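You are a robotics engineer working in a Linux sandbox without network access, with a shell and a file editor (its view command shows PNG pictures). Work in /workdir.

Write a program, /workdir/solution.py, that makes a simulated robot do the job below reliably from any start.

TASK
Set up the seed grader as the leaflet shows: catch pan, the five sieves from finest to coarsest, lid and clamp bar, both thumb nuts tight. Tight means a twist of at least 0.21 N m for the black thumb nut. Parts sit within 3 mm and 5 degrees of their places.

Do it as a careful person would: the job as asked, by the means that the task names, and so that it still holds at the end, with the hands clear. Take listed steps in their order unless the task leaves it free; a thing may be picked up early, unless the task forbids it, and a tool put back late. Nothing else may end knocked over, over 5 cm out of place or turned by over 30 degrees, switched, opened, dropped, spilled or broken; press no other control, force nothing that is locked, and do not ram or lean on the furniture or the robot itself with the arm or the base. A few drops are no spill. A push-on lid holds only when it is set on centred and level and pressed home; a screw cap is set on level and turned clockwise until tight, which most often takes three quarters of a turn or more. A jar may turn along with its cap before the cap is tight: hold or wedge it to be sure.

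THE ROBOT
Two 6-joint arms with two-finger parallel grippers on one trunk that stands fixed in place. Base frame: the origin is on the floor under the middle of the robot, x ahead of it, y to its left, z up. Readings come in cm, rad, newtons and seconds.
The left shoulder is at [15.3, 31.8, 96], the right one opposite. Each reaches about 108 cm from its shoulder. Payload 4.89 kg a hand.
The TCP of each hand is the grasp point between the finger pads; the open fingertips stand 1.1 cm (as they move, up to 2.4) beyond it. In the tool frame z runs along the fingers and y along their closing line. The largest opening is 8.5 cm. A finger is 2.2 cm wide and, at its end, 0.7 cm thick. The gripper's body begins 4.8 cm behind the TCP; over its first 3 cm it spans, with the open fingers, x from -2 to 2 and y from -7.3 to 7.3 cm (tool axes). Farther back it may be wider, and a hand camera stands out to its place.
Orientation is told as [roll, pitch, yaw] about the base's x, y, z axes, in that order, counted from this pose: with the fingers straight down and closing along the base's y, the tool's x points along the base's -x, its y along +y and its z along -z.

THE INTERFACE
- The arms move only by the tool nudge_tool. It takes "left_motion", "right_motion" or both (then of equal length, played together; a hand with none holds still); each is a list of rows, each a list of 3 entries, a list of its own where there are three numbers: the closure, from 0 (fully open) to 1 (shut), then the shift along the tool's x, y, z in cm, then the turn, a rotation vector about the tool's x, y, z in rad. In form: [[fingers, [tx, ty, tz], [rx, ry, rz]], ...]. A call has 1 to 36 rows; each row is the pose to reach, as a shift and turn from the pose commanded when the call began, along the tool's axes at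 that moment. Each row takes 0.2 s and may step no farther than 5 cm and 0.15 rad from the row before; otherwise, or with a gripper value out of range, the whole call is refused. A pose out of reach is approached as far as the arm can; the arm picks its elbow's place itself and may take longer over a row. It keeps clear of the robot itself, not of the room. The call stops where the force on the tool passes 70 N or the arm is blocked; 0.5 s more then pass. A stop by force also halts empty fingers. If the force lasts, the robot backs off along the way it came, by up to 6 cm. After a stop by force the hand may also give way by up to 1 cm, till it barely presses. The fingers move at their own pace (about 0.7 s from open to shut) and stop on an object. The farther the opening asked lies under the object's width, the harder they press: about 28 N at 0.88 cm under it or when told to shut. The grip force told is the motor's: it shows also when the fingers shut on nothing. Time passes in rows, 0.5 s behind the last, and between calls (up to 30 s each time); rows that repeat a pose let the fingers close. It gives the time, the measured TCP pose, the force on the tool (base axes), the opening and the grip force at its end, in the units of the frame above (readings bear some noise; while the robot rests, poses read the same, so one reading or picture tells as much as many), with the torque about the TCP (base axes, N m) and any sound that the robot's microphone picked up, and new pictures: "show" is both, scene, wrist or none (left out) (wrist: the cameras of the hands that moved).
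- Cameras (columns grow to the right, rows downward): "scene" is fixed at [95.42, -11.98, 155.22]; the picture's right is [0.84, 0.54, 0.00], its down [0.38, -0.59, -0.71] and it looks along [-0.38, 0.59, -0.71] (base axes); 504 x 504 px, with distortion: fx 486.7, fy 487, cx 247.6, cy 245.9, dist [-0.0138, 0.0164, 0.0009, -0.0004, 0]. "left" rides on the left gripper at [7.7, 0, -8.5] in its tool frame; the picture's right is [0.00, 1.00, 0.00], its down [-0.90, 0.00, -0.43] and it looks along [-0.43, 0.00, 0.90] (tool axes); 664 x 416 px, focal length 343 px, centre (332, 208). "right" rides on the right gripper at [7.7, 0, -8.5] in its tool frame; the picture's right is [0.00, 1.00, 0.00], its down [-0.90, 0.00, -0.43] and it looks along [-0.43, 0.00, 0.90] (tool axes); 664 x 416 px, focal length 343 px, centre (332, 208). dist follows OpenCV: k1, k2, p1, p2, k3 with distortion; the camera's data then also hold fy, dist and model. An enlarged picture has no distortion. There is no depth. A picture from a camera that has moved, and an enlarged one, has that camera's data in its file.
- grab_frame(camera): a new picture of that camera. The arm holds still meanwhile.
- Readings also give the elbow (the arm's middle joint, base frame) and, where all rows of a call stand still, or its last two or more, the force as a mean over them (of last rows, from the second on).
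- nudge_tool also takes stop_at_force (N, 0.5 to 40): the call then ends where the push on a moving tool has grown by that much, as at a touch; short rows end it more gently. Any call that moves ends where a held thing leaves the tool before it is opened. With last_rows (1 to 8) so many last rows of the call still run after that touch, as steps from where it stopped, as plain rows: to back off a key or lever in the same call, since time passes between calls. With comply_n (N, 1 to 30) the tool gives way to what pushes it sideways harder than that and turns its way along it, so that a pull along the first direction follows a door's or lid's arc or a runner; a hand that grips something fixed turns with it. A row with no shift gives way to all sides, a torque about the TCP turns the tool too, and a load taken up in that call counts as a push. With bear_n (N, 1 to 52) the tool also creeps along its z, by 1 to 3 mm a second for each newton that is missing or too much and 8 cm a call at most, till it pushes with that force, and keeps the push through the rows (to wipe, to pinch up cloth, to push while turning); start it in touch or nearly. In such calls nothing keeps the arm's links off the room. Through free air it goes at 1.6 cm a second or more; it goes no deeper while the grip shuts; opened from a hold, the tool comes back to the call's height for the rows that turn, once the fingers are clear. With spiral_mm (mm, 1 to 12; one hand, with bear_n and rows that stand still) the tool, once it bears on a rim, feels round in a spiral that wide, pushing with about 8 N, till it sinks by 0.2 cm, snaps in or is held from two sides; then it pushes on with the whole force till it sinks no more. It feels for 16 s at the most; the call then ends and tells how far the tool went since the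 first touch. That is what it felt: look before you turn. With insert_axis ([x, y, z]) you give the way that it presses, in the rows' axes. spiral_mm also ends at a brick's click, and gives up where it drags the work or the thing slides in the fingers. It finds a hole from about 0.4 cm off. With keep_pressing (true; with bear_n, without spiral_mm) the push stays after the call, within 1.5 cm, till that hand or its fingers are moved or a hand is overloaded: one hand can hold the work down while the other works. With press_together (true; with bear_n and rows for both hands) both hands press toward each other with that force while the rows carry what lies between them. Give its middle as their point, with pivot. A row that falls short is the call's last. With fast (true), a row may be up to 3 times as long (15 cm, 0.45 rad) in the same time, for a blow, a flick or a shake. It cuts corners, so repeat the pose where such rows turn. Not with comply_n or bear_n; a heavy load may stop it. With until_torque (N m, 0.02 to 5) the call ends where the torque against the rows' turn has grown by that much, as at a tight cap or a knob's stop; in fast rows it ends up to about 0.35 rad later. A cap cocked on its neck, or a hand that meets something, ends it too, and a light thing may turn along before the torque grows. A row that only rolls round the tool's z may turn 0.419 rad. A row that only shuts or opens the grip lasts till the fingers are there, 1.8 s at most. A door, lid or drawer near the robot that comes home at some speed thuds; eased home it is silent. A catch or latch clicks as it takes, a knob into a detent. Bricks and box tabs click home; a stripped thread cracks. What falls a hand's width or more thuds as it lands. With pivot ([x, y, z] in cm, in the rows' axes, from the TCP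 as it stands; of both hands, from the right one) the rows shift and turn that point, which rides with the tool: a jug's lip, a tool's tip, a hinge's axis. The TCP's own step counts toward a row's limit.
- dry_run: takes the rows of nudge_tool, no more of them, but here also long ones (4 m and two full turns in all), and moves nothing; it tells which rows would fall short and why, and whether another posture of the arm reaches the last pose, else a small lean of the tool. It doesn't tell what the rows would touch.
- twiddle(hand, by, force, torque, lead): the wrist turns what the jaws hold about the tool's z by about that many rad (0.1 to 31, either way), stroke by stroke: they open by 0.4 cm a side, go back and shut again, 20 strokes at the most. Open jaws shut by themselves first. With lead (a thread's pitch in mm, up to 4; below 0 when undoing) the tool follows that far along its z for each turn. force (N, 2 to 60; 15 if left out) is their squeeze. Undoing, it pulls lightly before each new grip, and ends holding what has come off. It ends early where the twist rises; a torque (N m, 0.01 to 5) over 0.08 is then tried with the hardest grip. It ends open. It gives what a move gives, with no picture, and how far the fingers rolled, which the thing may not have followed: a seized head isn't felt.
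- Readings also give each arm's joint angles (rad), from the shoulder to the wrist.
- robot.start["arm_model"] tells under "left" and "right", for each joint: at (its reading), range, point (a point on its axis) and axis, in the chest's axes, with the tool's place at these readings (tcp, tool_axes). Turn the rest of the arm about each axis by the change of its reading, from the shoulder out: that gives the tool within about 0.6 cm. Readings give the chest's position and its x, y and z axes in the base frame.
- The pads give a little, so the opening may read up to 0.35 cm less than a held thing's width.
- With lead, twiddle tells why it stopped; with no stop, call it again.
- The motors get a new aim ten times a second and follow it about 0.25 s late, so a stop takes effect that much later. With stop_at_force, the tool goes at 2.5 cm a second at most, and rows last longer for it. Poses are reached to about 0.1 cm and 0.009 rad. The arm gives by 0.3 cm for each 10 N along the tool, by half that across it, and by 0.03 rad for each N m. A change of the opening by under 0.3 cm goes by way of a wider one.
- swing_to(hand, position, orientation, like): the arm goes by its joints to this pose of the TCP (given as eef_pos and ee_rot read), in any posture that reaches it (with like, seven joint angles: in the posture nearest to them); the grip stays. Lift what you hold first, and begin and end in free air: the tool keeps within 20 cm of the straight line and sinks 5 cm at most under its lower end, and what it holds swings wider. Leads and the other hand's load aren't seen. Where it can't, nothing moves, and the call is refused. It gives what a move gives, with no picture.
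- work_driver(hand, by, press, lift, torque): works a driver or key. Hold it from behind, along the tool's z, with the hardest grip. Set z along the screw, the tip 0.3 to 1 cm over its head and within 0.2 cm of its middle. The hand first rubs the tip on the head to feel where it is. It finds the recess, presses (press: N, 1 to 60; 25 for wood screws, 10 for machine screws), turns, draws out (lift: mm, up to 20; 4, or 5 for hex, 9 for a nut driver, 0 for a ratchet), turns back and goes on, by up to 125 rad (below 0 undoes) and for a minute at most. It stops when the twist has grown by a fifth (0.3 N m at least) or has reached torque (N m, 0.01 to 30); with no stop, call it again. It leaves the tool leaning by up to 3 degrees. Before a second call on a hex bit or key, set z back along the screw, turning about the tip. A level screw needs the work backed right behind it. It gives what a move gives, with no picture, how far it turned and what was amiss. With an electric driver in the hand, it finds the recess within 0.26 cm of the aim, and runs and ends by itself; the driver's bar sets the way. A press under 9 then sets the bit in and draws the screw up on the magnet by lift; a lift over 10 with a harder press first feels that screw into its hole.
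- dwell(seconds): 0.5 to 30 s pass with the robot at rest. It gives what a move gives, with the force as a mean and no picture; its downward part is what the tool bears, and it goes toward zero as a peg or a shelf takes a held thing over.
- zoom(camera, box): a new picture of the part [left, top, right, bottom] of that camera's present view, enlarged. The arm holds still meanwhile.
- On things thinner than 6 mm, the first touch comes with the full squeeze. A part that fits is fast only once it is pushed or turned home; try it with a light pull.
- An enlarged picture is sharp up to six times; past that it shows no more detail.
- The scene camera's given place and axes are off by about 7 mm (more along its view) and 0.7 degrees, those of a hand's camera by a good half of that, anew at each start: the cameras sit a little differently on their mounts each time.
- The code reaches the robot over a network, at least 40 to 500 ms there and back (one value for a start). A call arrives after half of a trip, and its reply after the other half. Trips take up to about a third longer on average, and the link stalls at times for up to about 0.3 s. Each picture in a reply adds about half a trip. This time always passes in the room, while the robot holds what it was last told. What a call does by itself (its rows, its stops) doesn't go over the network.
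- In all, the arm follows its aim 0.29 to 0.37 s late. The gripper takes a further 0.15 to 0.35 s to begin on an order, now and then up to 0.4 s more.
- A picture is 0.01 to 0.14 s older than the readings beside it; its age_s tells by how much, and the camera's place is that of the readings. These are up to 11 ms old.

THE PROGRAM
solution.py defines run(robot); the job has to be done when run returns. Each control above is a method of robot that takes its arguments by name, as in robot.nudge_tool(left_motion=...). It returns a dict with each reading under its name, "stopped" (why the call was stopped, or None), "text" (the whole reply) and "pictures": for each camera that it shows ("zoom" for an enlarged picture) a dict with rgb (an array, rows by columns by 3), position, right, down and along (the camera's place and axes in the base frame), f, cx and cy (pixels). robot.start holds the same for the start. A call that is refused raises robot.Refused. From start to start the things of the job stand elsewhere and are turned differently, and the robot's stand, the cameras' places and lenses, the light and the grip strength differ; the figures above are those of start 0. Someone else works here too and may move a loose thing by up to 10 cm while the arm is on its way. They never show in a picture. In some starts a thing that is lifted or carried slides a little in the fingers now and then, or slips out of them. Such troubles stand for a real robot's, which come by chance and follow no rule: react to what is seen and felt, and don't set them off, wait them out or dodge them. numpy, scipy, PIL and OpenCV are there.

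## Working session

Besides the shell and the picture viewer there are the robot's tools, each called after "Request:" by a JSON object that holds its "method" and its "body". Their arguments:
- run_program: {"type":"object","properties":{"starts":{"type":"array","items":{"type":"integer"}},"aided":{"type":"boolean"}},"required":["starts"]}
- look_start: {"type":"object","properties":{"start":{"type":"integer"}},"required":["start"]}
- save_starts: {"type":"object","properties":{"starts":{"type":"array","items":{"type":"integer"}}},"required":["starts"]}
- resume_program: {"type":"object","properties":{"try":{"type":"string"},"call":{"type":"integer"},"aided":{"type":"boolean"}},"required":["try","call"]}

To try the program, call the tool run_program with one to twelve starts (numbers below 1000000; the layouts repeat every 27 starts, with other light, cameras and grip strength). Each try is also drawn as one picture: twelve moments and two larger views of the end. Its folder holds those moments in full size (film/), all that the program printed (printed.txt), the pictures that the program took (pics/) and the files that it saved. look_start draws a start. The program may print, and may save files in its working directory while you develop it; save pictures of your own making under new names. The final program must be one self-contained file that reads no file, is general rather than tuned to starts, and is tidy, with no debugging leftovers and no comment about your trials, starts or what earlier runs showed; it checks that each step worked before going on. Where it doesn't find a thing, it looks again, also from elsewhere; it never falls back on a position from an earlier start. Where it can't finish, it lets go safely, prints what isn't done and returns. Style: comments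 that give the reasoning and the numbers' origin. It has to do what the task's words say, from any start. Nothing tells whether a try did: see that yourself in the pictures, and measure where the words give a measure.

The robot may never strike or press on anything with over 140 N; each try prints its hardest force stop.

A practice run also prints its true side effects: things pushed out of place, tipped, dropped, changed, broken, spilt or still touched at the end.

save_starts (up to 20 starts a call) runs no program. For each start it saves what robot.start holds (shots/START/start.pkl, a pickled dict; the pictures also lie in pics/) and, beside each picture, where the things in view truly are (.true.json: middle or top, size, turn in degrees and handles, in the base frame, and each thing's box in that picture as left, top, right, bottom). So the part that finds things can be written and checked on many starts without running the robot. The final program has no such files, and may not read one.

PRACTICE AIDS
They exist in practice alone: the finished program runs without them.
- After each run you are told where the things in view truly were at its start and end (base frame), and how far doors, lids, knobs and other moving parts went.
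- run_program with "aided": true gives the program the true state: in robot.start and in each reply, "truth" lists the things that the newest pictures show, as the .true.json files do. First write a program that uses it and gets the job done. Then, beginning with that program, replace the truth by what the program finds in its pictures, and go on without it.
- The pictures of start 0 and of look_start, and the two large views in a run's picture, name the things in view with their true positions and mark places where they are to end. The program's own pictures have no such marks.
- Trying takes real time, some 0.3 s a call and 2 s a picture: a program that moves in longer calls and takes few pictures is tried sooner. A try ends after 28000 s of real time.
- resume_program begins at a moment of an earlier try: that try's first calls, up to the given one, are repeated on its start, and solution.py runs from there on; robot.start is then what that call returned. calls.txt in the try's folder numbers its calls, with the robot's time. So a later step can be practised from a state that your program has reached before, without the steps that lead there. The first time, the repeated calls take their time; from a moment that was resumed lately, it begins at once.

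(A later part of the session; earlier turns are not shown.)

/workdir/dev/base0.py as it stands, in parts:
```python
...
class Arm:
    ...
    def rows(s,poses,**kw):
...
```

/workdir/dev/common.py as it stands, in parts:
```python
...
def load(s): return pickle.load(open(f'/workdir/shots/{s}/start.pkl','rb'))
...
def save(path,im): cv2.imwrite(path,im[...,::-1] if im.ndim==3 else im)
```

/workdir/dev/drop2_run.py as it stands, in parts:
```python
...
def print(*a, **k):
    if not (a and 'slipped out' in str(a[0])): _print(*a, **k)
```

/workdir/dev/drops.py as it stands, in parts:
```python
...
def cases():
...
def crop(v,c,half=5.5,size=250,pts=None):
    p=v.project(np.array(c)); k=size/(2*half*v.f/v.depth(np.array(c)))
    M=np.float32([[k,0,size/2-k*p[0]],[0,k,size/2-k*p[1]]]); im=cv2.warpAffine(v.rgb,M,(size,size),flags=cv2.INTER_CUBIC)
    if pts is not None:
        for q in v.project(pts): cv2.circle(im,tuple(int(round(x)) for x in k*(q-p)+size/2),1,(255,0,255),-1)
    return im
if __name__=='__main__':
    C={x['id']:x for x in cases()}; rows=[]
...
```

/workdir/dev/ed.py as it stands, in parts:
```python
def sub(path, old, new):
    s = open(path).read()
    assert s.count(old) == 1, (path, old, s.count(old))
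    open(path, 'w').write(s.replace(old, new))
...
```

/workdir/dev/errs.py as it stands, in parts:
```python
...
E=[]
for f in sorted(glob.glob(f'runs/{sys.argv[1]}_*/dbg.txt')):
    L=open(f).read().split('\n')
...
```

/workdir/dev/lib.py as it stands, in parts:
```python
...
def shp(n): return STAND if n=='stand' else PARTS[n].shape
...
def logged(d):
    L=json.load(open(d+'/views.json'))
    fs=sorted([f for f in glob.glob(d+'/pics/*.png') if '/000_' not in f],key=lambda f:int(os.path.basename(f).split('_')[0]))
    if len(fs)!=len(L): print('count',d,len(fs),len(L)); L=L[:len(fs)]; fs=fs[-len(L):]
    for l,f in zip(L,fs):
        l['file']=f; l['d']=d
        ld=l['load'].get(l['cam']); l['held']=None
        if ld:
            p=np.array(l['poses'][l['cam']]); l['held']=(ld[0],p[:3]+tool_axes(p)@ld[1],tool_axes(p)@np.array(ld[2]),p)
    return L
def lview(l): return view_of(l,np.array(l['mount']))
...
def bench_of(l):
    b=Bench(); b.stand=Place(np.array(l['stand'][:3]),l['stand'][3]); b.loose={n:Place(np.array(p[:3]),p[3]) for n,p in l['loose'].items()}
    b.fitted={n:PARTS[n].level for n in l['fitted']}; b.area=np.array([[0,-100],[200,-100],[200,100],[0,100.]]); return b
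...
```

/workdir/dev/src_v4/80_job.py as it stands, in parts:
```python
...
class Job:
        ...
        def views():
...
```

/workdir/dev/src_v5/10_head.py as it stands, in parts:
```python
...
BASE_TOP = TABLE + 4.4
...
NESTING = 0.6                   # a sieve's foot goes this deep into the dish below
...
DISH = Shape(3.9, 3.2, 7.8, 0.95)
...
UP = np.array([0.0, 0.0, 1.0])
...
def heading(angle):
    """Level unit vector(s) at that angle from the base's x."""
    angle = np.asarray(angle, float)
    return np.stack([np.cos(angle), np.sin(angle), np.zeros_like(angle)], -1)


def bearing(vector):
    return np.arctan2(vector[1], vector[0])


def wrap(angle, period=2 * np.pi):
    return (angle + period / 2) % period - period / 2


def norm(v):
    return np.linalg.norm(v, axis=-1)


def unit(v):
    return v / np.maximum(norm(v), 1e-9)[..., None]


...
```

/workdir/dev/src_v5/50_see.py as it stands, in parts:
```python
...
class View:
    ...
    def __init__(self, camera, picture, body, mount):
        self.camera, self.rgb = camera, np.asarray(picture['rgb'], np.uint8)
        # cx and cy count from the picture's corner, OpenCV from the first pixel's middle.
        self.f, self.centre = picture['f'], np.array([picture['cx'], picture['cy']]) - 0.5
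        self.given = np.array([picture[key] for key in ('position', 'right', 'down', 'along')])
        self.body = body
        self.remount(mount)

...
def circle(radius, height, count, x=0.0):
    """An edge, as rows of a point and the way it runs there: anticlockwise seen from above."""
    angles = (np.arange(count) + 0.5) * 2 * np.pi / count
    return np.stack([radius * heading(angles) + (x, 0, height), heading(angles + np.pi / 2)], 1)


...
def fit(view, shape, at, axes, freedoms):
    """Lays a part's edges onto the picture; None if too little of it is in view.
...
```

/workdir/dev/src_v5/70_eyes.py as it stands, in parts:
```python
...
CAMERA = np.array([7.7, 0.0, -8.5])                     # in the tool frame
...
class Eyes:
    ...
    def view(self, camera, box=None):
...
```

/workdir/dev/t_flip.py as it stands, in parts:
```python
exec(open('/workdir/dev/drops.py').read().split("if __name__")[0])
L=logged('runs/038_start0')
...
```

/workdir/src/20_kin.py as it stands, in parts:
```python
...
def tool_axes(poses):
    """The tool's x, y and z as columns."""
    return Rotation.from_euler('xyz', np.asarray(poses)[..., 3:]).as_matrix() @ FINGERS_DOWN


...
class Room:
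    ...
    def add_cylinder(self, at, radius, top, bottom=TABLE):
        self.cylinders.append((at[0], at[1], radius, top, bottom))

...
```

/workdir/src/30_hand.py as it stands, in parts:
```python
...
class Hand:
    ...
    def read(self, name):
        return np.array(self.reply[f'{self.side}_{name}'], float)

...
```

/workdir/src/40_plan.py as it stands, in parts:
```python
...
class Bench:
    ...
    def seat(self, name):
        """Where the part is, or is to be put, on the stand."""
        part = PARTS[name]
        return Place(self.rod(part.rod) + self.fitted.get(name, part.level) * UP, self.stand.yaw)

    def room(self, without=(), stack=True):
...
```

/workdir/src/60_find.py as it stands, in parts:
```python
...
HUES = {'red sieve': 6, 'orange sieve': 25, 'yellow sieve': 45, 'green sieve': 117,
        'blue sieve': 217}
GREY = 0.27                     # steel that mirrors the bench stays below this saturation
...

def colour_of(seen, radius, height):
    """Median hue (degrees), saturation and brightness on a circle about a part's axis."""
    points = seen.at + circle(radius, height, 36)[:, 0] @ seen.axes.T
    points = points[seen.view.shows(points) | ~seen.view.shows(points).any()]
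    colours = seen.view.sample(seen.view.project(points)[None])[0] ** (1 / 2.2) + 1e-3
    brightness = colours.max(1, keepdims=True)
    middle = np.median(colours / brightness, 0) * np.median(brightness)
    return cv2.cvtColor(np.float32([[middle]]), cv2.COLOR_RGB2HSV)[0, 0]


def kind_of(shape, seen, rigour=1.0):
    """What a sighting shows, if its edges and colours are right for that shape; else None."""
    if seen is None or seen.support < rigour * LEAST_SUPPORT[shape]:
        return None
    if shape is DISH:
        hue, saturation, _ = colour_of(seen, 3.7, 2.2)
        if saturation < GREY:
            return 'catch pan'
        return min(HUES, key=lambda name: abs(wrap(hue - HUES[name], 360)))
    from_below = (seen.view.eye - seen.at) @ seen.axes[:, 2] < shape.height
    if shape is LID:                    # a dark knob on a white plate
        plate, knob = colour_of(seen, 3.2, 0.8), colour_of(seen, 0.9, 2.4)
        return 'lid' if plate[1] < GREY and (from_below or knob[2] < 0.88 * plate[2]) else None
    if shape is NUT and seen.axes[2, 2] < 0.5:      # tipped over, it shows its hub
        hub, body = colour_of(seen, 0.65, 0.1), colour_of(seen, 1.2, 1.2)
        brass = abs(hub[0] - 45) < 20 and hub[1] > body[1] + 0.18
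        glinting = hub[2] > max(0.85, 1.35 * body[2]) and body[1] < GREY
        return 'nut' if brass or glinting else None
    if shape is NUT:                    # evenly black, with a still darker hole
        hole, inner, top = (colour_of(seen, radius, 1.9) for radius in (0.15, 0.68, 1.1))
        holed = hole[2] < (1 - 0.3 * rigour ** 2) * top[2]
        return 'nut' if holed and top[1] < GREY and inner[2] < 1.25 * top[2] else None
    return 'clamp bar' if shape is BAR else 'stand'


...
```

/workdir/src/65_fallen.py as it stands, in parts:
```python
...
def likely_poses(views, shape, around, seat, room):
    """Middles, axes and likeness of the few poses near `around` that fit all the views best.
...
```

View /tmp/a.png

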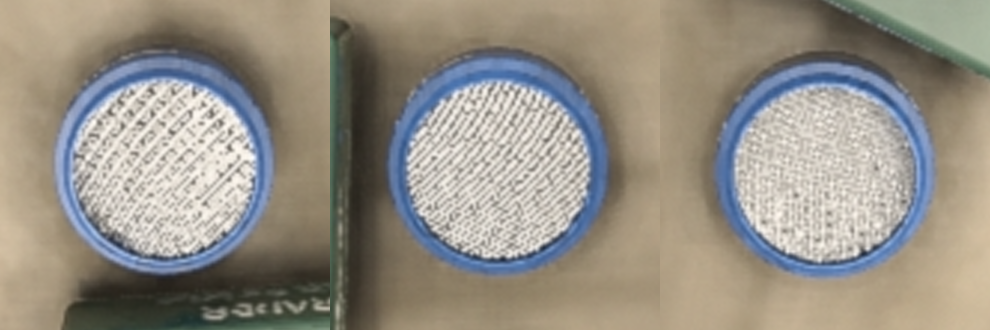

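```bash
cd /workdir && grep -H "LOCATE" runs/03[3-8]_*/dbg.txt | grep -v "nut\|lid\|bar" | awk '{print}' | sed 's/runs\///; s/\/dbg.txt//' | cut -c1-150 | head -70
```

```text
035_start31:94 LOCATE blue sieve [83.45 -4.29 74.  ] [ 82.45 -12.58  82.92] 14 true ([82.5, -12.6, 82.9], 14)
035_start31:121 LOCATE blue sieve [ 88.27 -25.35  74.  ] [ 88.34 -25.33  75.6 ] 1 true ([88.3, -25.3, 75.6], 0)
035_start31:174 LOCATE green sieve [70.17 -0.54 74.  ] [70.27 -0.57 75.52] 3 true ([70.2, -0.6, 75.6], 0)
035_start31:262 LOCATE orange sieve [72.16 -0.24 74.  ] [72.22 -0.34 75.54] 2 true ([72.2, -0.4, 75.6], 0)
035_start31:315 LOCATE red sieve [ 75.26 -29.61  74.  ] [ 75.25 -29.63  75.55] 0 true ([75.3, -29.7, 75.6], 0)
035_start33:76 LOCATE catch pan [88.62 -9.32 74.  ] [88.85 -9.32 80.5 ] 2 true ([89.0, -9.3, 80.4], 7)
035_start33:104 LOCATE catch pan [78.17 -0.93 74.  ] [78.39 -0.83 75.32] 2 true ([78.2, -0.8, 75.6], 0)
035_start33:197 LOCATE green sieve [80.22  7.9  74.  ] [80.25  7.86 75.46] 1 true ([80.1, 7.9, 75.6], 0)
035_start33:257 LOCATE yellow sieve [83.49 -8.86 74.  ] [ 75.34 -11.59  76.48] 22 true ([75.3, -11.5, 76.6], 19)
035_start33:280 LOCATE yellow sieve [ 68.17 -12.93  74.  ] [ 68.2  -12.93  75.48] 1 true ([68.1, -12.8, 75.6], 0)
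035_start33:329 LOCATE orange sieve [92.39  8.58 74.  ] [92.37  8.48 75.64] 2 true ([92.2, 8.5, 75.6], 0)
035_start33:397 LOCATE red sieve [78.83 -8.61 74.  ] [78.86 -8.62 75.25] 3 true ([78.7, -8.6, 75.6], 0)
035_start34:93 LOCATE catch pan [88.34 -7.43 74.  ] [95.72 -4.91 77.53] 48 true ([95.7, -4.9, 77.6], 48)
035_start36:60 LOCATE catch pan [67.79  6.13 74.  ] [67.91  6.17 75.55] 1 true ([68.0, 6.3, 75.6], 0)
035_start36:113 LOCATE blue sieve [71.17 -7.99 74.  ] [71.17 -8.07 75.58] 1 true ([71.2, -8.0, 75.6], 0)
035_start36:163 LOCATE green sieve [95.43 27.37 74.  ] [95.39 27.35 75.63] 1 true ([95.5, 27.4, 75.6], 0)
035_start36:233 LOCATE yellow sieve [ 83.55 -29.27  74.  ] [ 83.57 -29.22  75.26] 1 true ([83.6, -29.2, 75.6], 0)
035_start36:311 LOCATE red sieve [69.65 -8.77 74.  ] [69.79 -8.74 75.23] 3 true ([69.7, -8.8, 75.6], 0)
035_start37:59 LOCATE catch pan [ 63.15 -12.73  74.  ] [ 63.24 -12.7   75.46] 1 true ([63.2, -12.8, 75.6], 0)
035_start37:85 LOCATE catch pan [ 85.28 -20.68  74.  ] [78.64 -5.2  76.16] 16 true ([78.7, -5.3, 76.4], 15)
035_start37:109 LOCATE catch pan [68.05 -5.26 74.  ] [67.99 -5.11 75.07] 1 true ([68.0, -5.3, 75.6], 0)
035_start37:159 LOCATE blue sieve [ 70.38 -34.74  74.  ] [ 70.42 -34.72  75.62] 1 true ([70.4, -34.8, 75.6], 0)
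035_start37:185 LOCATE blue sieve [ 78.7  -22.39  74.  ] [ 76.15 -27.61  76.02] 7 true ([76.1, -27.6, 76.2], 11)
035_start37:204 LOCATE blue sieve [ 77.05 -32.26  74.  ] [ 77.26 -32.32  75.52] 0 true ([77.2, -32.4, 75.6], 0)
035_start37:260 LOCATE green sieve [74.84 25.77 74.  ] [74.87 25.77 75.19] 1 true ([74.9, 25.7, 75.6], 0)
035_start37:284 LOCATE green sieve [74.85 25.8  74.  ] [74.9  25.79 75.13] 2 true ([74.9, 25.7, 75.6], 0)
035_start37:379 LOCATE orange sieve [72.98 25.03 74.  ] [73.01 24.99 75.55] 1 true ([73.0, 24.9, 75.6], 0)
035_start38:83 LOCATE catch pan [84.27 -8.91 74.  ] None None true ([80.0, -10.1, 77.9], 61)
035_start38:96 LOCATE catch pan [109.11  -6.53  74.  ] None None true ([80.0, -10.1, 77.9], 61)
035_start38:107 LOCATE catch pan [102.67   9.02  74.  ] None None true ([80.0, -10.1, 77.9], 61)
035_start38:117 LOCATE catch pan [87.11 15.47 74.  ] None None true ([80.0, -10.1, 77.9], 61)
035_start38:123 LOCATE catch pan [71.56  9.02 74.  ] None None true ([80.0, -10.1, 77.9], 61)
035_start38:129 LOCATE catch pan [ 83.58 -24.08  74.  ] None None true ([80.0, -10.1, 77.9], 61)
035_start38:135 LOCATE catch pan [65.11 -6.53 74.  ] None None true ([80.0, -10.1, 77.9], 61)
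035_start38:141 LOCATE catch pan [ 71.56 -22.09  74.  ] None None true ([80.0, -10.1, 77.9], 61)
035_start38:147 LOCATE catch pan [ 87.11 -28.53  74.  ] None None true ([80.0, -10.1, 77.9], 61)
035_start38:156 LOCATE catch pan [102.67 -22.09  74.  ] None None true ([80.0, -10.1, 77.9], 61)
035_start38:164 LOCATE catch pan [87.11 35.47 74.  ] None None true ([80.0, -10.1, 77.9], 61)
035_start38:170 LOCATE catch pan [66.11 29.84 74.  ] None None true ([80.0, -10.1, 77.9], 61)
035_start38:178 LOCATE catch pan [ 66.11 -42.9   74.  ] None None true ([80.0, -10.1, 77.9], 61)
035_start38:184 LOCATE catch pan [ 87.11 -48.53  74.  ] None None true ([80.0, -10.1, 77.9], 61)
035_start38:193 LOCATE catch pan [108.11 -42.9   74.  ] None None true ([80.0, -10.1, 77.9], 61)
035_start38:206 LOCATE catch pan [84.27 -8.91 74.  ] [ 80.07 -10.1   77.9 ] 62 true ([80.0, -10.1, 77.9], 61)
035_start38:230 LOCATE catch pan [ 77.85 -17.41  74.  ] [ 77.88 -17.5   75.58] 2 true ([77.8, -17.4, 75.6], 0)
035_start38:323 LOCATE green sieve [76.37 10.54 74.  ] [76.37 10.52 75.36] 1 true ([76.3, 10.5, 75.6], 0)
035_start38:414 LOCATE orange sieve [75.51  4.6  74.  ] [75.49  4.57 75.5 ] 0 true ([75.4, 4.5, 75.6], 0)
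035_start39:44 LOCATE catch pan [60.2 75.4 74. ] [60.18 75.39 75.71] 2 true ([60.1, 75.4, 75.6], 0)
035_start39:93 LOCATE blue sieve [65.1  42.96 74.  ] [65.22 42.97 75.7 ] 3 true ([65.1, 43.0, 75.6], 0)
035_start39:190 LOCATE yellow sieve [63.56 45.53 74.  ] [63.62 45.45 75.52] 2 true ([63.5, 45.5, 75.6], 0)
035_start39:243 LOCATE orange sieve [53.27 78.01 74.  ] [53.33 77.85 75.54] 1 true ([53.3, 77.9, 75.6], 0)
035_start40:141 LOCATE green sieve [87.07 12.65 74.  ] [87.17 12.57 75.49] 3 true ([87.2, 12.7, 75.6], 0)
035_start40:165 LOCATE green sieve [87.13 12.4  74.  ] [87.14 12.39 75.52] 2 true ([87.2, 12.4, 75.6], 0)
035_start40:303 LOCATE red sieve [ 78.46 -27.66  74.  ] [ 78.55 -27.65  75.5 ] 2 true ([78.6, -27.6, 75.6], 0)
038_start0:12 LOCATE red sieve [65.3 63.  74. ] [65.24 63.1  85.21] 1 true ([65.3, 63.0, 85.2], 0)
038_start0:36 LOCATE red sieve [49.41 56.51 74.  ] [49.23 56.69 75.36] 4 true ([49.3, 56.5, 75.6], 0)
038_start0:42 LOCATE green sieve [65.3 63.  74. ] [65.03 63.1  82.57] 5 true ([65.2, 63.0, 82.6], 0)
038_start0:71 LOCATE green sieve [56.41 49.51 74.  ] [56.5  49.59 75.22] 2 true ([56.5, 49.5, 75.6], 0)
038_start0:159 LOCATE blue sieve [55.74 69.93 74.  ] [55.61 69.83 75.34] 1 true ([55.7, 69.8, 75.6], 180)
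```

```bash
cd /workdir && cat > dev/t_flip2.py <<'EOF'
exec(open('/workdir/dev/drops.py').read().split("if __name__")[0])
import re
def logged2(d):
    L=json.load(open(d+'/views.json')); out=[]
    fs=[f for f in glob.glob(d+'/pics/*.png') if '/000_' not in f and 'scene' not in f and 'zoom' not in f]
    P={f:np.array(pic(f)['position']) for f in fs}
    fs=sorted(fs,key=lambda f:int(os.path.basename(f).split('_')[0]))
    i=0
    for l in L:
        if l['cam']=='scene': continue
        p=np.array(l['poses'][l['cam']]); eye=p[:3]+tool_axes(p)@CAMERA
        for j in range(i,min(i+4,len(fs))):
            if norm(P[fs[j]]-eye)<0.9:
                l['file']=fs[j]; i=j+1; out.append(l); break
    return out
C=[]
for x in cases():
    if shp(x['name']) is DISH and (x['truth']['tilt']<25 or x['truth']['tilt']>155) and norm((np.array(x['truth']['centre'])-x['at'])[:2])<22:
        L=x['L']; L=[L[0],L[1],L[-1]] if len(L)>3 else L
        C.append((x['id'],x['name'],L,np.array(x['truth']['centre']),x['truth']['tilt']))
for d in sorted(glob.glob('runs/03[5-8]_*')):
    if not os.path.exists(d+'/views.json'): continue
    L=logged2(d)
    for line in open(d+'/dbg.txt'):
        m=re.match(r'(\d+) LOCATE (\w+ (?:sieve|pan)) \[.*?\] \[.*true (\(.*\))',line)
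        if m:
            n=int(m[1]); c,t=eval(m[3]); Ls=[l for l in L if l['n']<=n][-3:]
            if Ls and Ls[-1]['n']==n and (t<25 or t>155): C.append((d[5:]+':%d'%n,m[2],Ls,np.array(c),t))
pickle.dump(C,open('/tmp/flipc.pkl','wb')); print(len(C),[(c[0],c[4]) for c in C])
ims=[crop(lview(c[2][1]),c[3],5.2,150) for c in C]
for im,c in zip(ims,C): cv2.putText(im,str(c[4]),(2,14),0,0.5,(255,0,255),2)
while len(ims)%9: ims.append(ims[0]*0)
save('/tmp/a.png',np.vstack([np.hstack(ims[i:i+9]) for i in range(0,len(ims),9)]))
EOF
python3 dev/t_flip2.py; ls runs/035_start31/pics/*.png | wc -l
```

```text
54 [('0:blu', 180), ('0:ora', 0), ('1:blu', 0), ('12:yel', 171), ('15:blu', 0), ('22:ora', 180), ('3:blu', 0), ('3:yel', 0), ('3:red', 15), ('5:gre', 0), ('5:yel', 15), ('8:gre', 13), ('8:red', 23), ('035_start31:94', 14), ('035_start31:121', 0), ('035_start31:174', 0), ('035_start31:262', 0), ('035_start31:315', 0), ('035_start33:76', 7), ('035_start33:104', 0), ('035_start33:197', 0), ('035_start33:257', 19), ('035_start33:280', 0), ('035_start33:329', 0), ('035_start33:397', 0), ('035_start36:60', 0), ('035_start36:113', 0), ('035_start36:163', 0), ('035_start36:233', 0), ('035_start36:311', 0), ('035_start37:59', 0), ('035_start37:85', 15), ('035_start37:109', 0), ('035_start37:159', 0), ('035_start37:185', 11), ('035_start37:204', 0), ('035_start37:260', 0), ('035_start37:284', 0), ('035_start37:379', 0), ('035_start38:230', 0), ('035_start38:323', 0), ('035_start38:414', 0), ('035_start39:44', 0), ('035_start39:93', 0), ('035_start39:190', 0), ('035_start39:243', 0), ('035_start40:141', 0), ('035_start40:165', 0), ('035_start40:303', 0), ('038_start0:12', 0), ('038_start0:36', 0), ('038_start0:42', 0), ('038_start0:71', 0), ('038_start0:159', 180)]
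169
```

View /tmp/a.png

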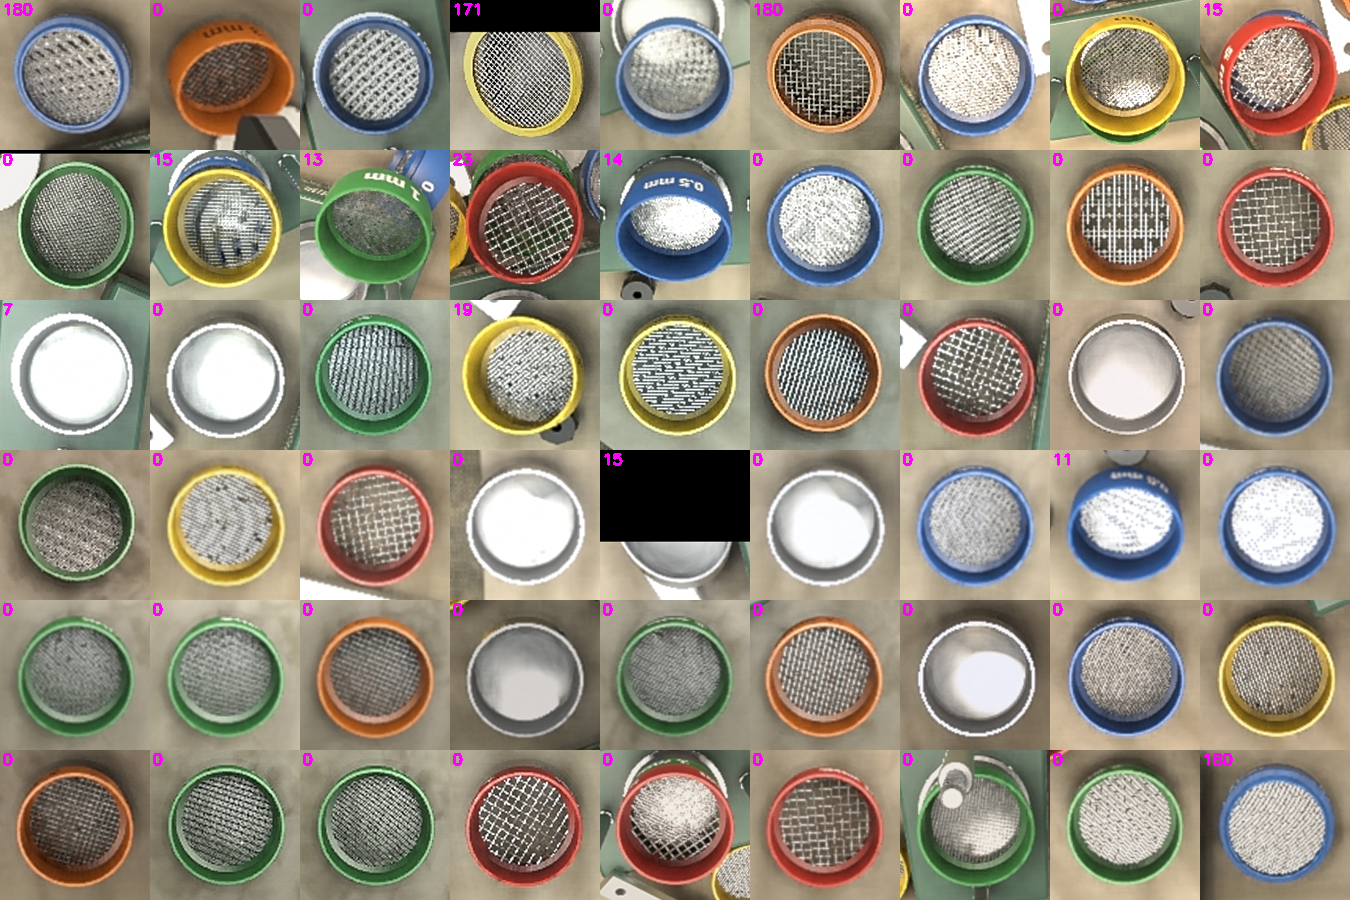

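```bash
cd /workdir && cp -r src dev/src_v6 && cat > /tmp/e.py <<'EOF'
exec(open('dev/ed.py').read())
sub('src/60_find.py','''def colour_of(seen, radius, height):
    """Median hue (degrees), saturation and brightness on a circle about a part's axis."""
    points = seen.at + circle(radius, height, 36)[:, 0] @ seen.axes.T
''','''def colour_of(seen, radius, height, arc=2 * np.pi):
    """Median hue (degrees), saturation and brightness on a circle about a part's axis.

    A shorter arc lies on the far side.
    """
    angles = bearing((seen.at - seen.view.eye) @ seen.axes) + arc * np.arange(-17.5, 18) / 36
    points = seen.at + (radius * heading(angles) + height * UP) @ seen.axes.T
''')
sub('src/60_find.py','''    if shape is DISH:
        hue, saturation, _ = colour_of(seen, 3.7, 2.2)
        if saturation < GREY:
            return 'catch pan'
        return min(HUES, key=lambda name: abs(wrap(hue - HUES[name], 360)))
    from_below = (seen.view.eye - seen.at) @ seen.axes[:, 2] < shape.height
''','''    from_below = (seen.view.eye - seen.at) @ seen.axes[:, 2] < shape.height
    if shape is DISH:
        hue, saturation, _ = colour_of(seen, 3.7, 0.8 if from_below else 2.2)
        if saturation < GREY:
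            return 'catch pan'
        return min(HUES, key=lambda name: abs(wrap(hue - HUES[name], 360)))
''')
EOF
cat dev/ed.py; python3 /tmp/e.py; cat > dev/t_flip3.py <<'EOF'
exec(open('/workdir/dev/drops.py').read().split("if __name__")[0])
C=pickle.load(open('/tmp/flipc.pkl','rb'))
for i,name,L,c,t in C[int(sys.argv[1])::2]:
    V=[lview(l) for l in L]; b=bench_of(L[0]); b.loose={}; b.fitted={}; shape=DISH
    best={}
    for middle,axes,merit in zip(*likely_poses(V,shape,np.append(c[:2],74),c-1.6*UP,b.room())):
        if norm(middle-c)>0.9: continue
        at = middle - shape.height / 2 * axes[:, 2]
        fits = list(filter(None, (fit(view, shape, at, axes, np.eye(2, 6) / 10) for view in V)))
        if not fits: continue
        ev=merit+2*np.mean([s.support for s in fits]); up=axes[2,2]>0
        ang=[np.degrees(np.arccos(abs(unit(s.view.eye-middle)@axes[:,2]))) for s in fits]
        sat=[colour_of(s,2.75,3.2*up,1.2)[1] for s in fits]
        if ev>best.get(up,(0,))[0]: best[up]=(round(ev,2),sum(kind_of(shape,s,0.5)==name for s in fits),np.array(ang).round(),np.array(sat))
    print(i,name[:3],t,'RIGHT',*best.get(t<90,[None]),'WRONG',*best.get(t>90,[None]),flush=True)
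EOF
(python3 dev/t_flip3.py 0 >/tmp/o1 2>&1 & python3 dev/t_flip3.py 1 > /tmp/o2 2>&1; wait); cat /tmp/o1 /tmp/o2 | sed 's/_start/:/'
```

```text
def sub(path, old, new):
    s = open(path).read()
    assert s.count(old) == 1, (path, old, s.count(old))
    open(path, 'w').write(s.replace(old, new))
def subrange(path, start, end, new):
    s = open(path).read()
    assert s.count(start) == 1, (path, start, s.count(start))
    i = s.index(start); j = s.index(end, i) if end else len(s)
    open(path, 'w').write(s[:i] + new + s[j:])
0:blu blu 180 RIGHT 2.23 2 [ 5. 12. 24.] [0.07 0.03 0.05] WRONG 2.02 3 [ 5. 15. 22.] [0.07 0.05 0.07]
1:blu blu 0 RIGHT 2.23 3 [17.  2.  4.] [0.6  0.03 0.04] WRONG 1.86 3 [ 9. 11. 13.] [0.18 0.02 0.04]
15:blu blu 0 RIGHT 2.44 3 [16. 17. 20.] [0.51 0.51 0.3 ] WRONG 1.97 3 [17. 18. 20.] [0.63 0.61 0.43]
3:blu blu 0 RIGHT 2.35 3 [10. 12. 17.] [0.06 0.07 0.08] WRONG 2.05 3 [13. 10. 15.] [0.08 0.07 0.32]
3:red red 15 RIGHT 2.24 3 [35. 27. 12.] [0.77 0.78 0.39] WRONG 1.9 3 [37. 31. 11.] [0.76 0.77 0.4 ]
5:yel yel 15 RIGHT 2.3 3 [30. 13. 27.] [0.78 0.51 0.78] WRONG 1.92 3 [31. 19. 21.] [0.76 0.74 0.77]
8:red red 23 RIGHT 2.12 3 [29. 11. 34.] [0.75 0.39 0.76] WRONG 1.81 3 [29. 10. 32.] [0.73 0.47 0.75]
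035:31:121 blu 0 RIGHT 2.34 3 [13. 15. 13.] [0.29 0.3  0.45] WRONG 1.89 3 [14. 17. 11.] [0.49 0.46 0.49]
035:31:262 ora 0 RIGHT 2.36 3 [13. 13. 15.] [0.51 0.61 0.49] WRONG 2.0 3 [10. 16. 15.] [0.63 0.74 0.67]
035:33:76 cat 7 RIGHT 2.14 3 [13. 10.  9.] [0.01 0.   0.01] WRONG 1.93 3 [15.  7.  9.] [0.04 0.01 0.  ]
035:33:197 gre 0 RIGHT 2.15 3 [13. 16. 14.] [0.21 0.24 0.4 ] WRONG 1.81 3 [11. 13. 18.] [0.34 0.27 0.44]
035:33:280 yel 0 RIGHT 2.47 3 [12. 14. 16.] [0.31 0.39 0.35] WRONG 2.02 3 [15. 16. 13.] [0.61 0.63 0.65]
035:33:397 red 0 RIGHT 2.09 3 [17. 10. 18.] [0.37 0.34 0.31] WRONG 1.85 3 [17. 14. 14.] [0.61 0.58 0.55]
035:36:113 blu 0 RIGHT 2.32 3 [14. 14. 13.] [0.19 0.2  0.21] WRONG 1.98 3 [14. 15. 12.] [0.21 0.2  0.21]
035:36:233 yel 0 RIGHT 2.06 3 [14. 14. 12.] [0.39 0.43 0.44] WRONG 1.93 3 [11. 13. 17.] [0.42 0.45 0.53]
035:37:59 cat 0 RIGHT 2.44 3 [14. 15. 13.] [0.01 0.02 0.01] WRONG None
035:37:109 cat 0 RIGHT 2.41 3 [13. 13. 16.] [0.   0.03 0.01] WRONG 1.94 3 [12. 12. 18.] [0.03 0.03 0.03]
035:37:185 blu 11 RIGHT 2.32 3 [21. 33. 11.] [0.58 0.59 0.25] WRONG 1.81 3 [25. 34.  8.] [0.62 0.62 0.18]
035:37:260 gre 0 RIGHT 2.11 3 [16. 14. 14.] [0.13 0.11 0.21] WRONG 1.75 2 [14. 16. 12.] [0.16 0.13 0.3 ]
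035:37:379 ora 0 RIGHT 2.37 3 [13. 15. 15.] [0.33 0.36 0.6 ] WRONG 1.99 3 [15. 15. 14.] [0.6  0.59 0.73]
035:38:323 gre 0 RIGHT 2.14 3 [15. 15. 14.] [0.11 0.12 0.26] WRONG 1.79 2 [14. 16. 13.] [0.12 0.16 0.29]
035:39:44 cat 0 RIGHT 2.43 3 [13. 14. 16.] [0.04 0.07 0.07] WRONG 1.97 3 [14. 12. 18.] [0.09 0.08 0.09]
035:39:190 yel 0 RIGHT 2.39 3 [13. 15. 15.] [0.45 0.58 0.49] WRONG 1.87 3 [14. 12. 17.] [0.44 0.56 0.47]
035:40:141 gre 0 RIGHT 2.43 3 [13. 10.  6.] [0.16 0.2  0.07] WRONG 1.88 2 [13. 10.  7.] [0.37 0.22 0.15]
035:40:303 red 0 RIGHT 2.26 3 [13. 14. 15.] [0.27 0.38 0.34] WRONG 1.81 3 [13. 15. 14.] [0.32 0.44 0.34]
038:0:36 red 0 RIGHT 2.13 3 [18. 18. 10.] [0.36 0.44 0.49] WRONG 1.85 3 [13. 16. 13.] [0.38 0.5  0.56]
038:0:71 gre 0 RIGHT 2.18 3 [13. 15. 14.] [0.22 0.28 0.22] WRONG 1.86 3 [15. 16. 13.] [0.4  0.42 0.36]
0:ora ora 0 RIGHT 2.2 3 [28. 39. 41.] [0.84 0.84 0.83] WRONG 1.73 3 [18. 28. 30.] [0.83 0.34 0.82]
12:yel yel 171 RIGHT 2.23 2 [21. 12. 15.] [0.13 0.09 0.13] WRONG 1.78 3 [16. 12. 13.] [0.08 0.04 0.09]
22:ora ora 180 RIGHT 2.39 3 [ 6. 17. 20.] [0.15 0.37 0.09] WRONG 2.04 3 [ 2. 14. 26.] [0.13 0.25 0.07]
3:yel yel 0 RIGHT 2.61 3 [20. 20. 20.] [0.81 0.82 0.83] WRONG 1.94 3 [18. 17. 24.] [0.82 0.83 0.83]
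5:gre gre 0 RIGHT 2.31 3 [23.  6. 12.] [0.5  0.19 0.17] WRONG 1.85 2 [24.  7. 12.] [0.49 0.2  0.24]
8:gre gre 13 RIGHT 2.37 3 [14. 35. 14.] [0.2  0.49 0.24] WRONG 1.62 3 [10. 12. 12.] [0.17 0.49 0.17]
035:31:94 blu 14 RIGHT 2.43 3 [30. 40. 24.] [0.63 0.64 0.65] WRONG 1.7 3 [15. 23.  9.] [0.64 0.63 0.65]
035:31:174 gre 0 RIGHT 2.14 3 [14. 15. 13.] [0.24 0.35 0.25] WRONG 1.78 3 [14. 16. 12.] [0.37 0.45 0.29]
035:31:315 red 0 RIGHT 2.36 3 [15. 14. 13.] [0.37 0.4  0.44] WRONG 1.81 3 [13. 17. 12.] [0.4  0.48 0.52]
035:33:104 cat 0 RIGHT 2.36 3 [11. 16. 16.] [0.02 0.04 0.04] WRONG 1.92 3 [11. 15. 18.] [0.04 0.04 0.04]
035:33:257 yel 19 RIGHT 2.26 3 [19. 16. 37.] [0.69 0.69 0.76] WRONG 1.91 3 [16. 15. 35.] [0.73 0.73 0.75]
035:33:329 ora 0 RIGHT 2.48 3 [21.  1.  5.] [0.79 0.02 0.02] WRONG 2.25 3 [17.  5.  6.] [0.79 0.04 0.09]
035:36:60 cat 0 RIGHT 2.12 3 [13. 15. 13.] [0.02 0.06 0.07] WRONG 1.87 3 [14. 15. 13.] [0.09 0.1  0.1 ]
035:36:163 gre 0 RIGHT 2.19 3 [18.  8.  2.] [0.23 0.13 0.1 ] WRONG 1.89 2 [16.  7.  2.] [0.41 0.17 0.1 ]
035:36:311 red 0 RIGHT 2.07 3 [15. 12. 15.] [0.34 0.36 0.37] WRONG 1.79 3 [15. 13. 14.] [0.51 0.47 0.42]
035:37:85 cat 15 RIGHT None WRONG None
035:37:159 blu 0 RIGHT 2.36 3 [15. 13. 15.] [0.2  0.23 0.22] WRONG 1.94 3 [12. 14. 16.] [0.19 0.25 0.23]
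035:37:204 blu 0 RIGHT 2.41 3 [14. 14. 14.] [0.2  0.2  0.25] WRONG 2.05 3 [15. 15. 13.] [0.42 0.41 0.47]
035:37:284 gre 0 RIGHT 2.13 2 [14. 16. 12.] [0.11 0.12 0.25] WRONG 1.8 2 [12. 16. 14.] [0.12 0.18 0.34]
035:38:230 cat 0 RIGHT 2.35 3 [15. 11. 16.] [0.04 0.04 0.04] WRONG None
035:38:414 ora 0 RIGHT 2.35 3 [14. 13. 16.] [0.27 0.35 0.49] WRONG 1.96 3 [16. 13. 15.] [0.38 0.43 0.65]
035:39:93 blu 0 RIGHT 2.25 3 [12. 16. 15.] [0.18 0.29 0.22] WRONG 2.01 3 [13. 15. 15.] [0.44 0.46 0.5 ]
035:39:243 ora 0 RIGHT 2.35 3 [13. 13. 17.] [0.39 0.71 0.43] WRONG 1.97 3 [14. 12. 17.] [0.49 0.79 0.61]
035:40:165 gre 0 RIGHT 2.17 3 [13.  9.  7.] [0.14 0.22 0.05] WRONG 1.86 3 [12. 11.  6.] [0.13 0.21 0.05]
038:0:12 red 0 RIGHT 2.43 3 [18. 19. 20.] [0.77 0.75 0.76] WRONG 1.94 3 [20. 20. 20.] [0.76 0.75 0.77]
038:0:42 gre 0 RIGHT 2.27 3 [17. 19. 18.] [0.42 0.42 0.48] WRONG 1.73 3 [18. 18. 19.] [0.44 0.49 0.49]
038:0:159 blu 180 RIGHT 2.05 3 [16. 13. 14.] [0.04 0.05 0.06] WRONG 2.03 3 [15. 12. 16.] [0.05 0.06 0.07]
```

```bash
cd /workdir && cp dev/src_v6/60_find.py src/60_find.py && cat > /tmp/e.py <<'EOF'
exec(open('dev/ed.py').read())
sub('src/60_find.py','''    if shape is DISH:
        hue, saturation, _ = colour_of(seen, 3.7, 2.2)
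        if saturation < GREY:
            return 'catch pan'
        return min(HUES, key=lambda name: abs(wrap(hue - HUES[name], 360)))
    from_below = (seen.view.eye - seen.at) @ seen.axes[:, 2] < shape.height
''','''    from_below = (seen.view.eye - seen.at) @ seen.axes[:, 2] < shape.height
    if shape is DISH:                   # the wall, close to its nearer end
        hue, saturation, _ = colour_of(seen, 3.7, NESTING if from_below else 2.2)
        if saturation < GREY:
            return 'catch pan'
        return min(HUES, key=lambda name: abs(wrap(hue - HUES[name], 360)))
''')
EOF
python3 /tmp/e.py; cat > dev/t_flip4.py <<'EOF'
exec(open('/workdir/dev/t_flip2.py').read().split("C=[]")[0])
L=logged2('runs/035_start38'); c=np.array([80.0,-10.1,77.9]); rows=[]
for n in (83,135,206):
    Ls=[l for l in L if l['n']<=n][-3:]
    V=[lview(l) for l in Ls]; b=bench_of(Ls[0]); name='catch pan'; shape=DISH; room=b.room([name]); room.add_cylinder(b.stand.at, DISH.radius, BASE_TOP + NESTING)
    rows.append(np.hstack([crop(v,c,8,300) for v in V])); print(n,{k:p.at[:2] for k,p in b.loose.items()})
    for middle,axes,merit in list(zip(*likely_poses(V,shape,np.array([84.27,-8.91,74]),b.seat(name).at,room)))[:6]:
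        at = middle - shape.height / 2 * axes[:, 2]
        fits = list(filter(None, (fit(view, shape, at, axes, np.eye(2, 6) / 10) for view in V)))
        print('  ',middle,round(np.degrees(np.arccos(axes[2,2].clip(-1,1)))),round(merit,2),[(round(s.support,2),kind_of(shape,s,0.5)) for s in fits])
save('/tmp/a.png',np.vstack(rows))
EOF
python3 dev/t_flip4.py | sed 's/np.float64//g'
```

```text
83 {'blue sieve': array([ 84.41, -28.07]), 'green sieve': array([79.15, 25.74]), 'yellow sieve': array([ 69.42, -23.19]), 'orange sieve': array([93.47, 12.13]), 'red sieve': array([ 96.96, -46.4 ]), 'lid': array([91.67, 23.05]), 'clamp bar': array([67.82, -0.5 ]), 'first nut': array([ 71.85, -11.55]), 'second nut': array([ 73.36, -32.69])}
   [86.9  -6.73 79.7 ] 31 0.6 [((0.37), 'catch pan'), ((0.3), 'catch pan'), ((0.41), 'catch pan')]
   [86.67 -6.69 79.72] 155 0.6 [((0.52), 'catch pan'), ((0.31), 'catch pan'), ((0.31), 'catch pan')]
   [ 80.04 -10.11  77.79] 61 0.58 [((0.53), 'catch pan'), ((0.72), 'catch pan'), ((0.64), 'catch pan')]
   [86.84 -6.84 79.82] 154 0.58 [((0.39), 'catch pan'), ((0.28), 'catch pan'), ((0.37), 'catch pan')]
   [86.8  -6.67 79.7 ] 26 0.57 [((0.42), 'catch pan'), ((0.37), 'catch pan'), ((0.29), 'catch pan')]
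   [87.42 -6.89 79.76] 33 0.56 [((0.35), 'catch pan'), ((0.35), 'catch pan'), ((0.35), 'catch pan')]
135 {'blue sieve': array([ 84.42, -28.1 ]), 'green sieve': array([79.2 , 25.71]), 'yellow sieve': array([ 69.42, -23.21]), 'orange sieve': array([93.45, 12.04]), 'red sieve': array([ 97.14, -46.42]), 'lid': array([91.69, 23.04]), 'clamp bar': array([67.92, -0.61]), 'first nut': array([ 71.91, -11.55]), 'second nut': array([ 73.38, -32.65])}
   [ 80.08 -10.05  77.76] 62 0.54 [((0.54), 'catch pan'), ((0.53), 'catch pan'), ((0.47), 'catch pan')]
   [86.7  -6.72 79.85] 33 0.47 [((0.3), 'catch pan'), ((0.32), 'catch pan'), ((0.34), 'catch pan')]
   [85.16 -6.28 79.7 ] 5 0.47 [((0.42), 'catch pan'), ((0.44), 'catch pan'), ((0.19), None)]
   [85.79 -6.43 79.7 ] 175 0.46 [((0.4), 'catch pan'), ((0.44), 'catch pan'), ((0.22), 'catch pan')]
   [87.02 -6.23 79.92] 78 0.46 [((0.32), 'catch pan'), ((0.44), 'catch pan'), ((0.27), 'catch pan')]
   [86.96 -6.17 79.83] 79 0.46 [((0.33), 'catch pan'), ((0.44), 'catch pan'), ((0.26), 'catch pan')]
206 {'blue sieve': array([ 84.42, -28.07]), 'green sieve': array([79.15, 25.76]), 'yellow sieve': array([ 69.4 , -23.19]), 'orange sieve': array([93.49, 12.12]), 'red sieve': array([ 96.97, -46.4 ]), 'lid': array([91.67, 23.05]), 'clamp bar': array([67.82, -0.5 ]), 'first nut': array([ 71.85, -11.55]), 'second nut': array([ 73.36, -32.68])}
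   [86.82 -6.79 79.7 ] 159 0.59 [((0.43), 'catch pan'), ((0.28), 'catch pan'), ((0.37), 'catch pan')]
   [87.15 -6.93 79.73] 15 0.57 [((0.37), 'catch pan'), ((0.26), 'catch pan'), ((0.4), 'catch pan')]
   [86.85 -6.75 79.7 ] 25 0.57 [((0.46), 'catch pan'), ((0.38), 'catch pan'), ((0.35), 'catch pan')]
   [86.95 -7.01 79.7 ] 41 0.56 [((0.37), 'catch pan'), ((0.35), 'catch pan'), ((0.28), 'catch pan')]
   [87.32 -6.91 79.76] 48 0.55 [((0.42), 'catch pan'), ((0.26), 'catch pan'), ((0.34), 'catch pan')]
   [86.6  -6.47 79.71] 41 0.54 [((0.34), 'catch pan'), ((0.23), 'catch pan'), ((0.35), 'catch pan')]
```

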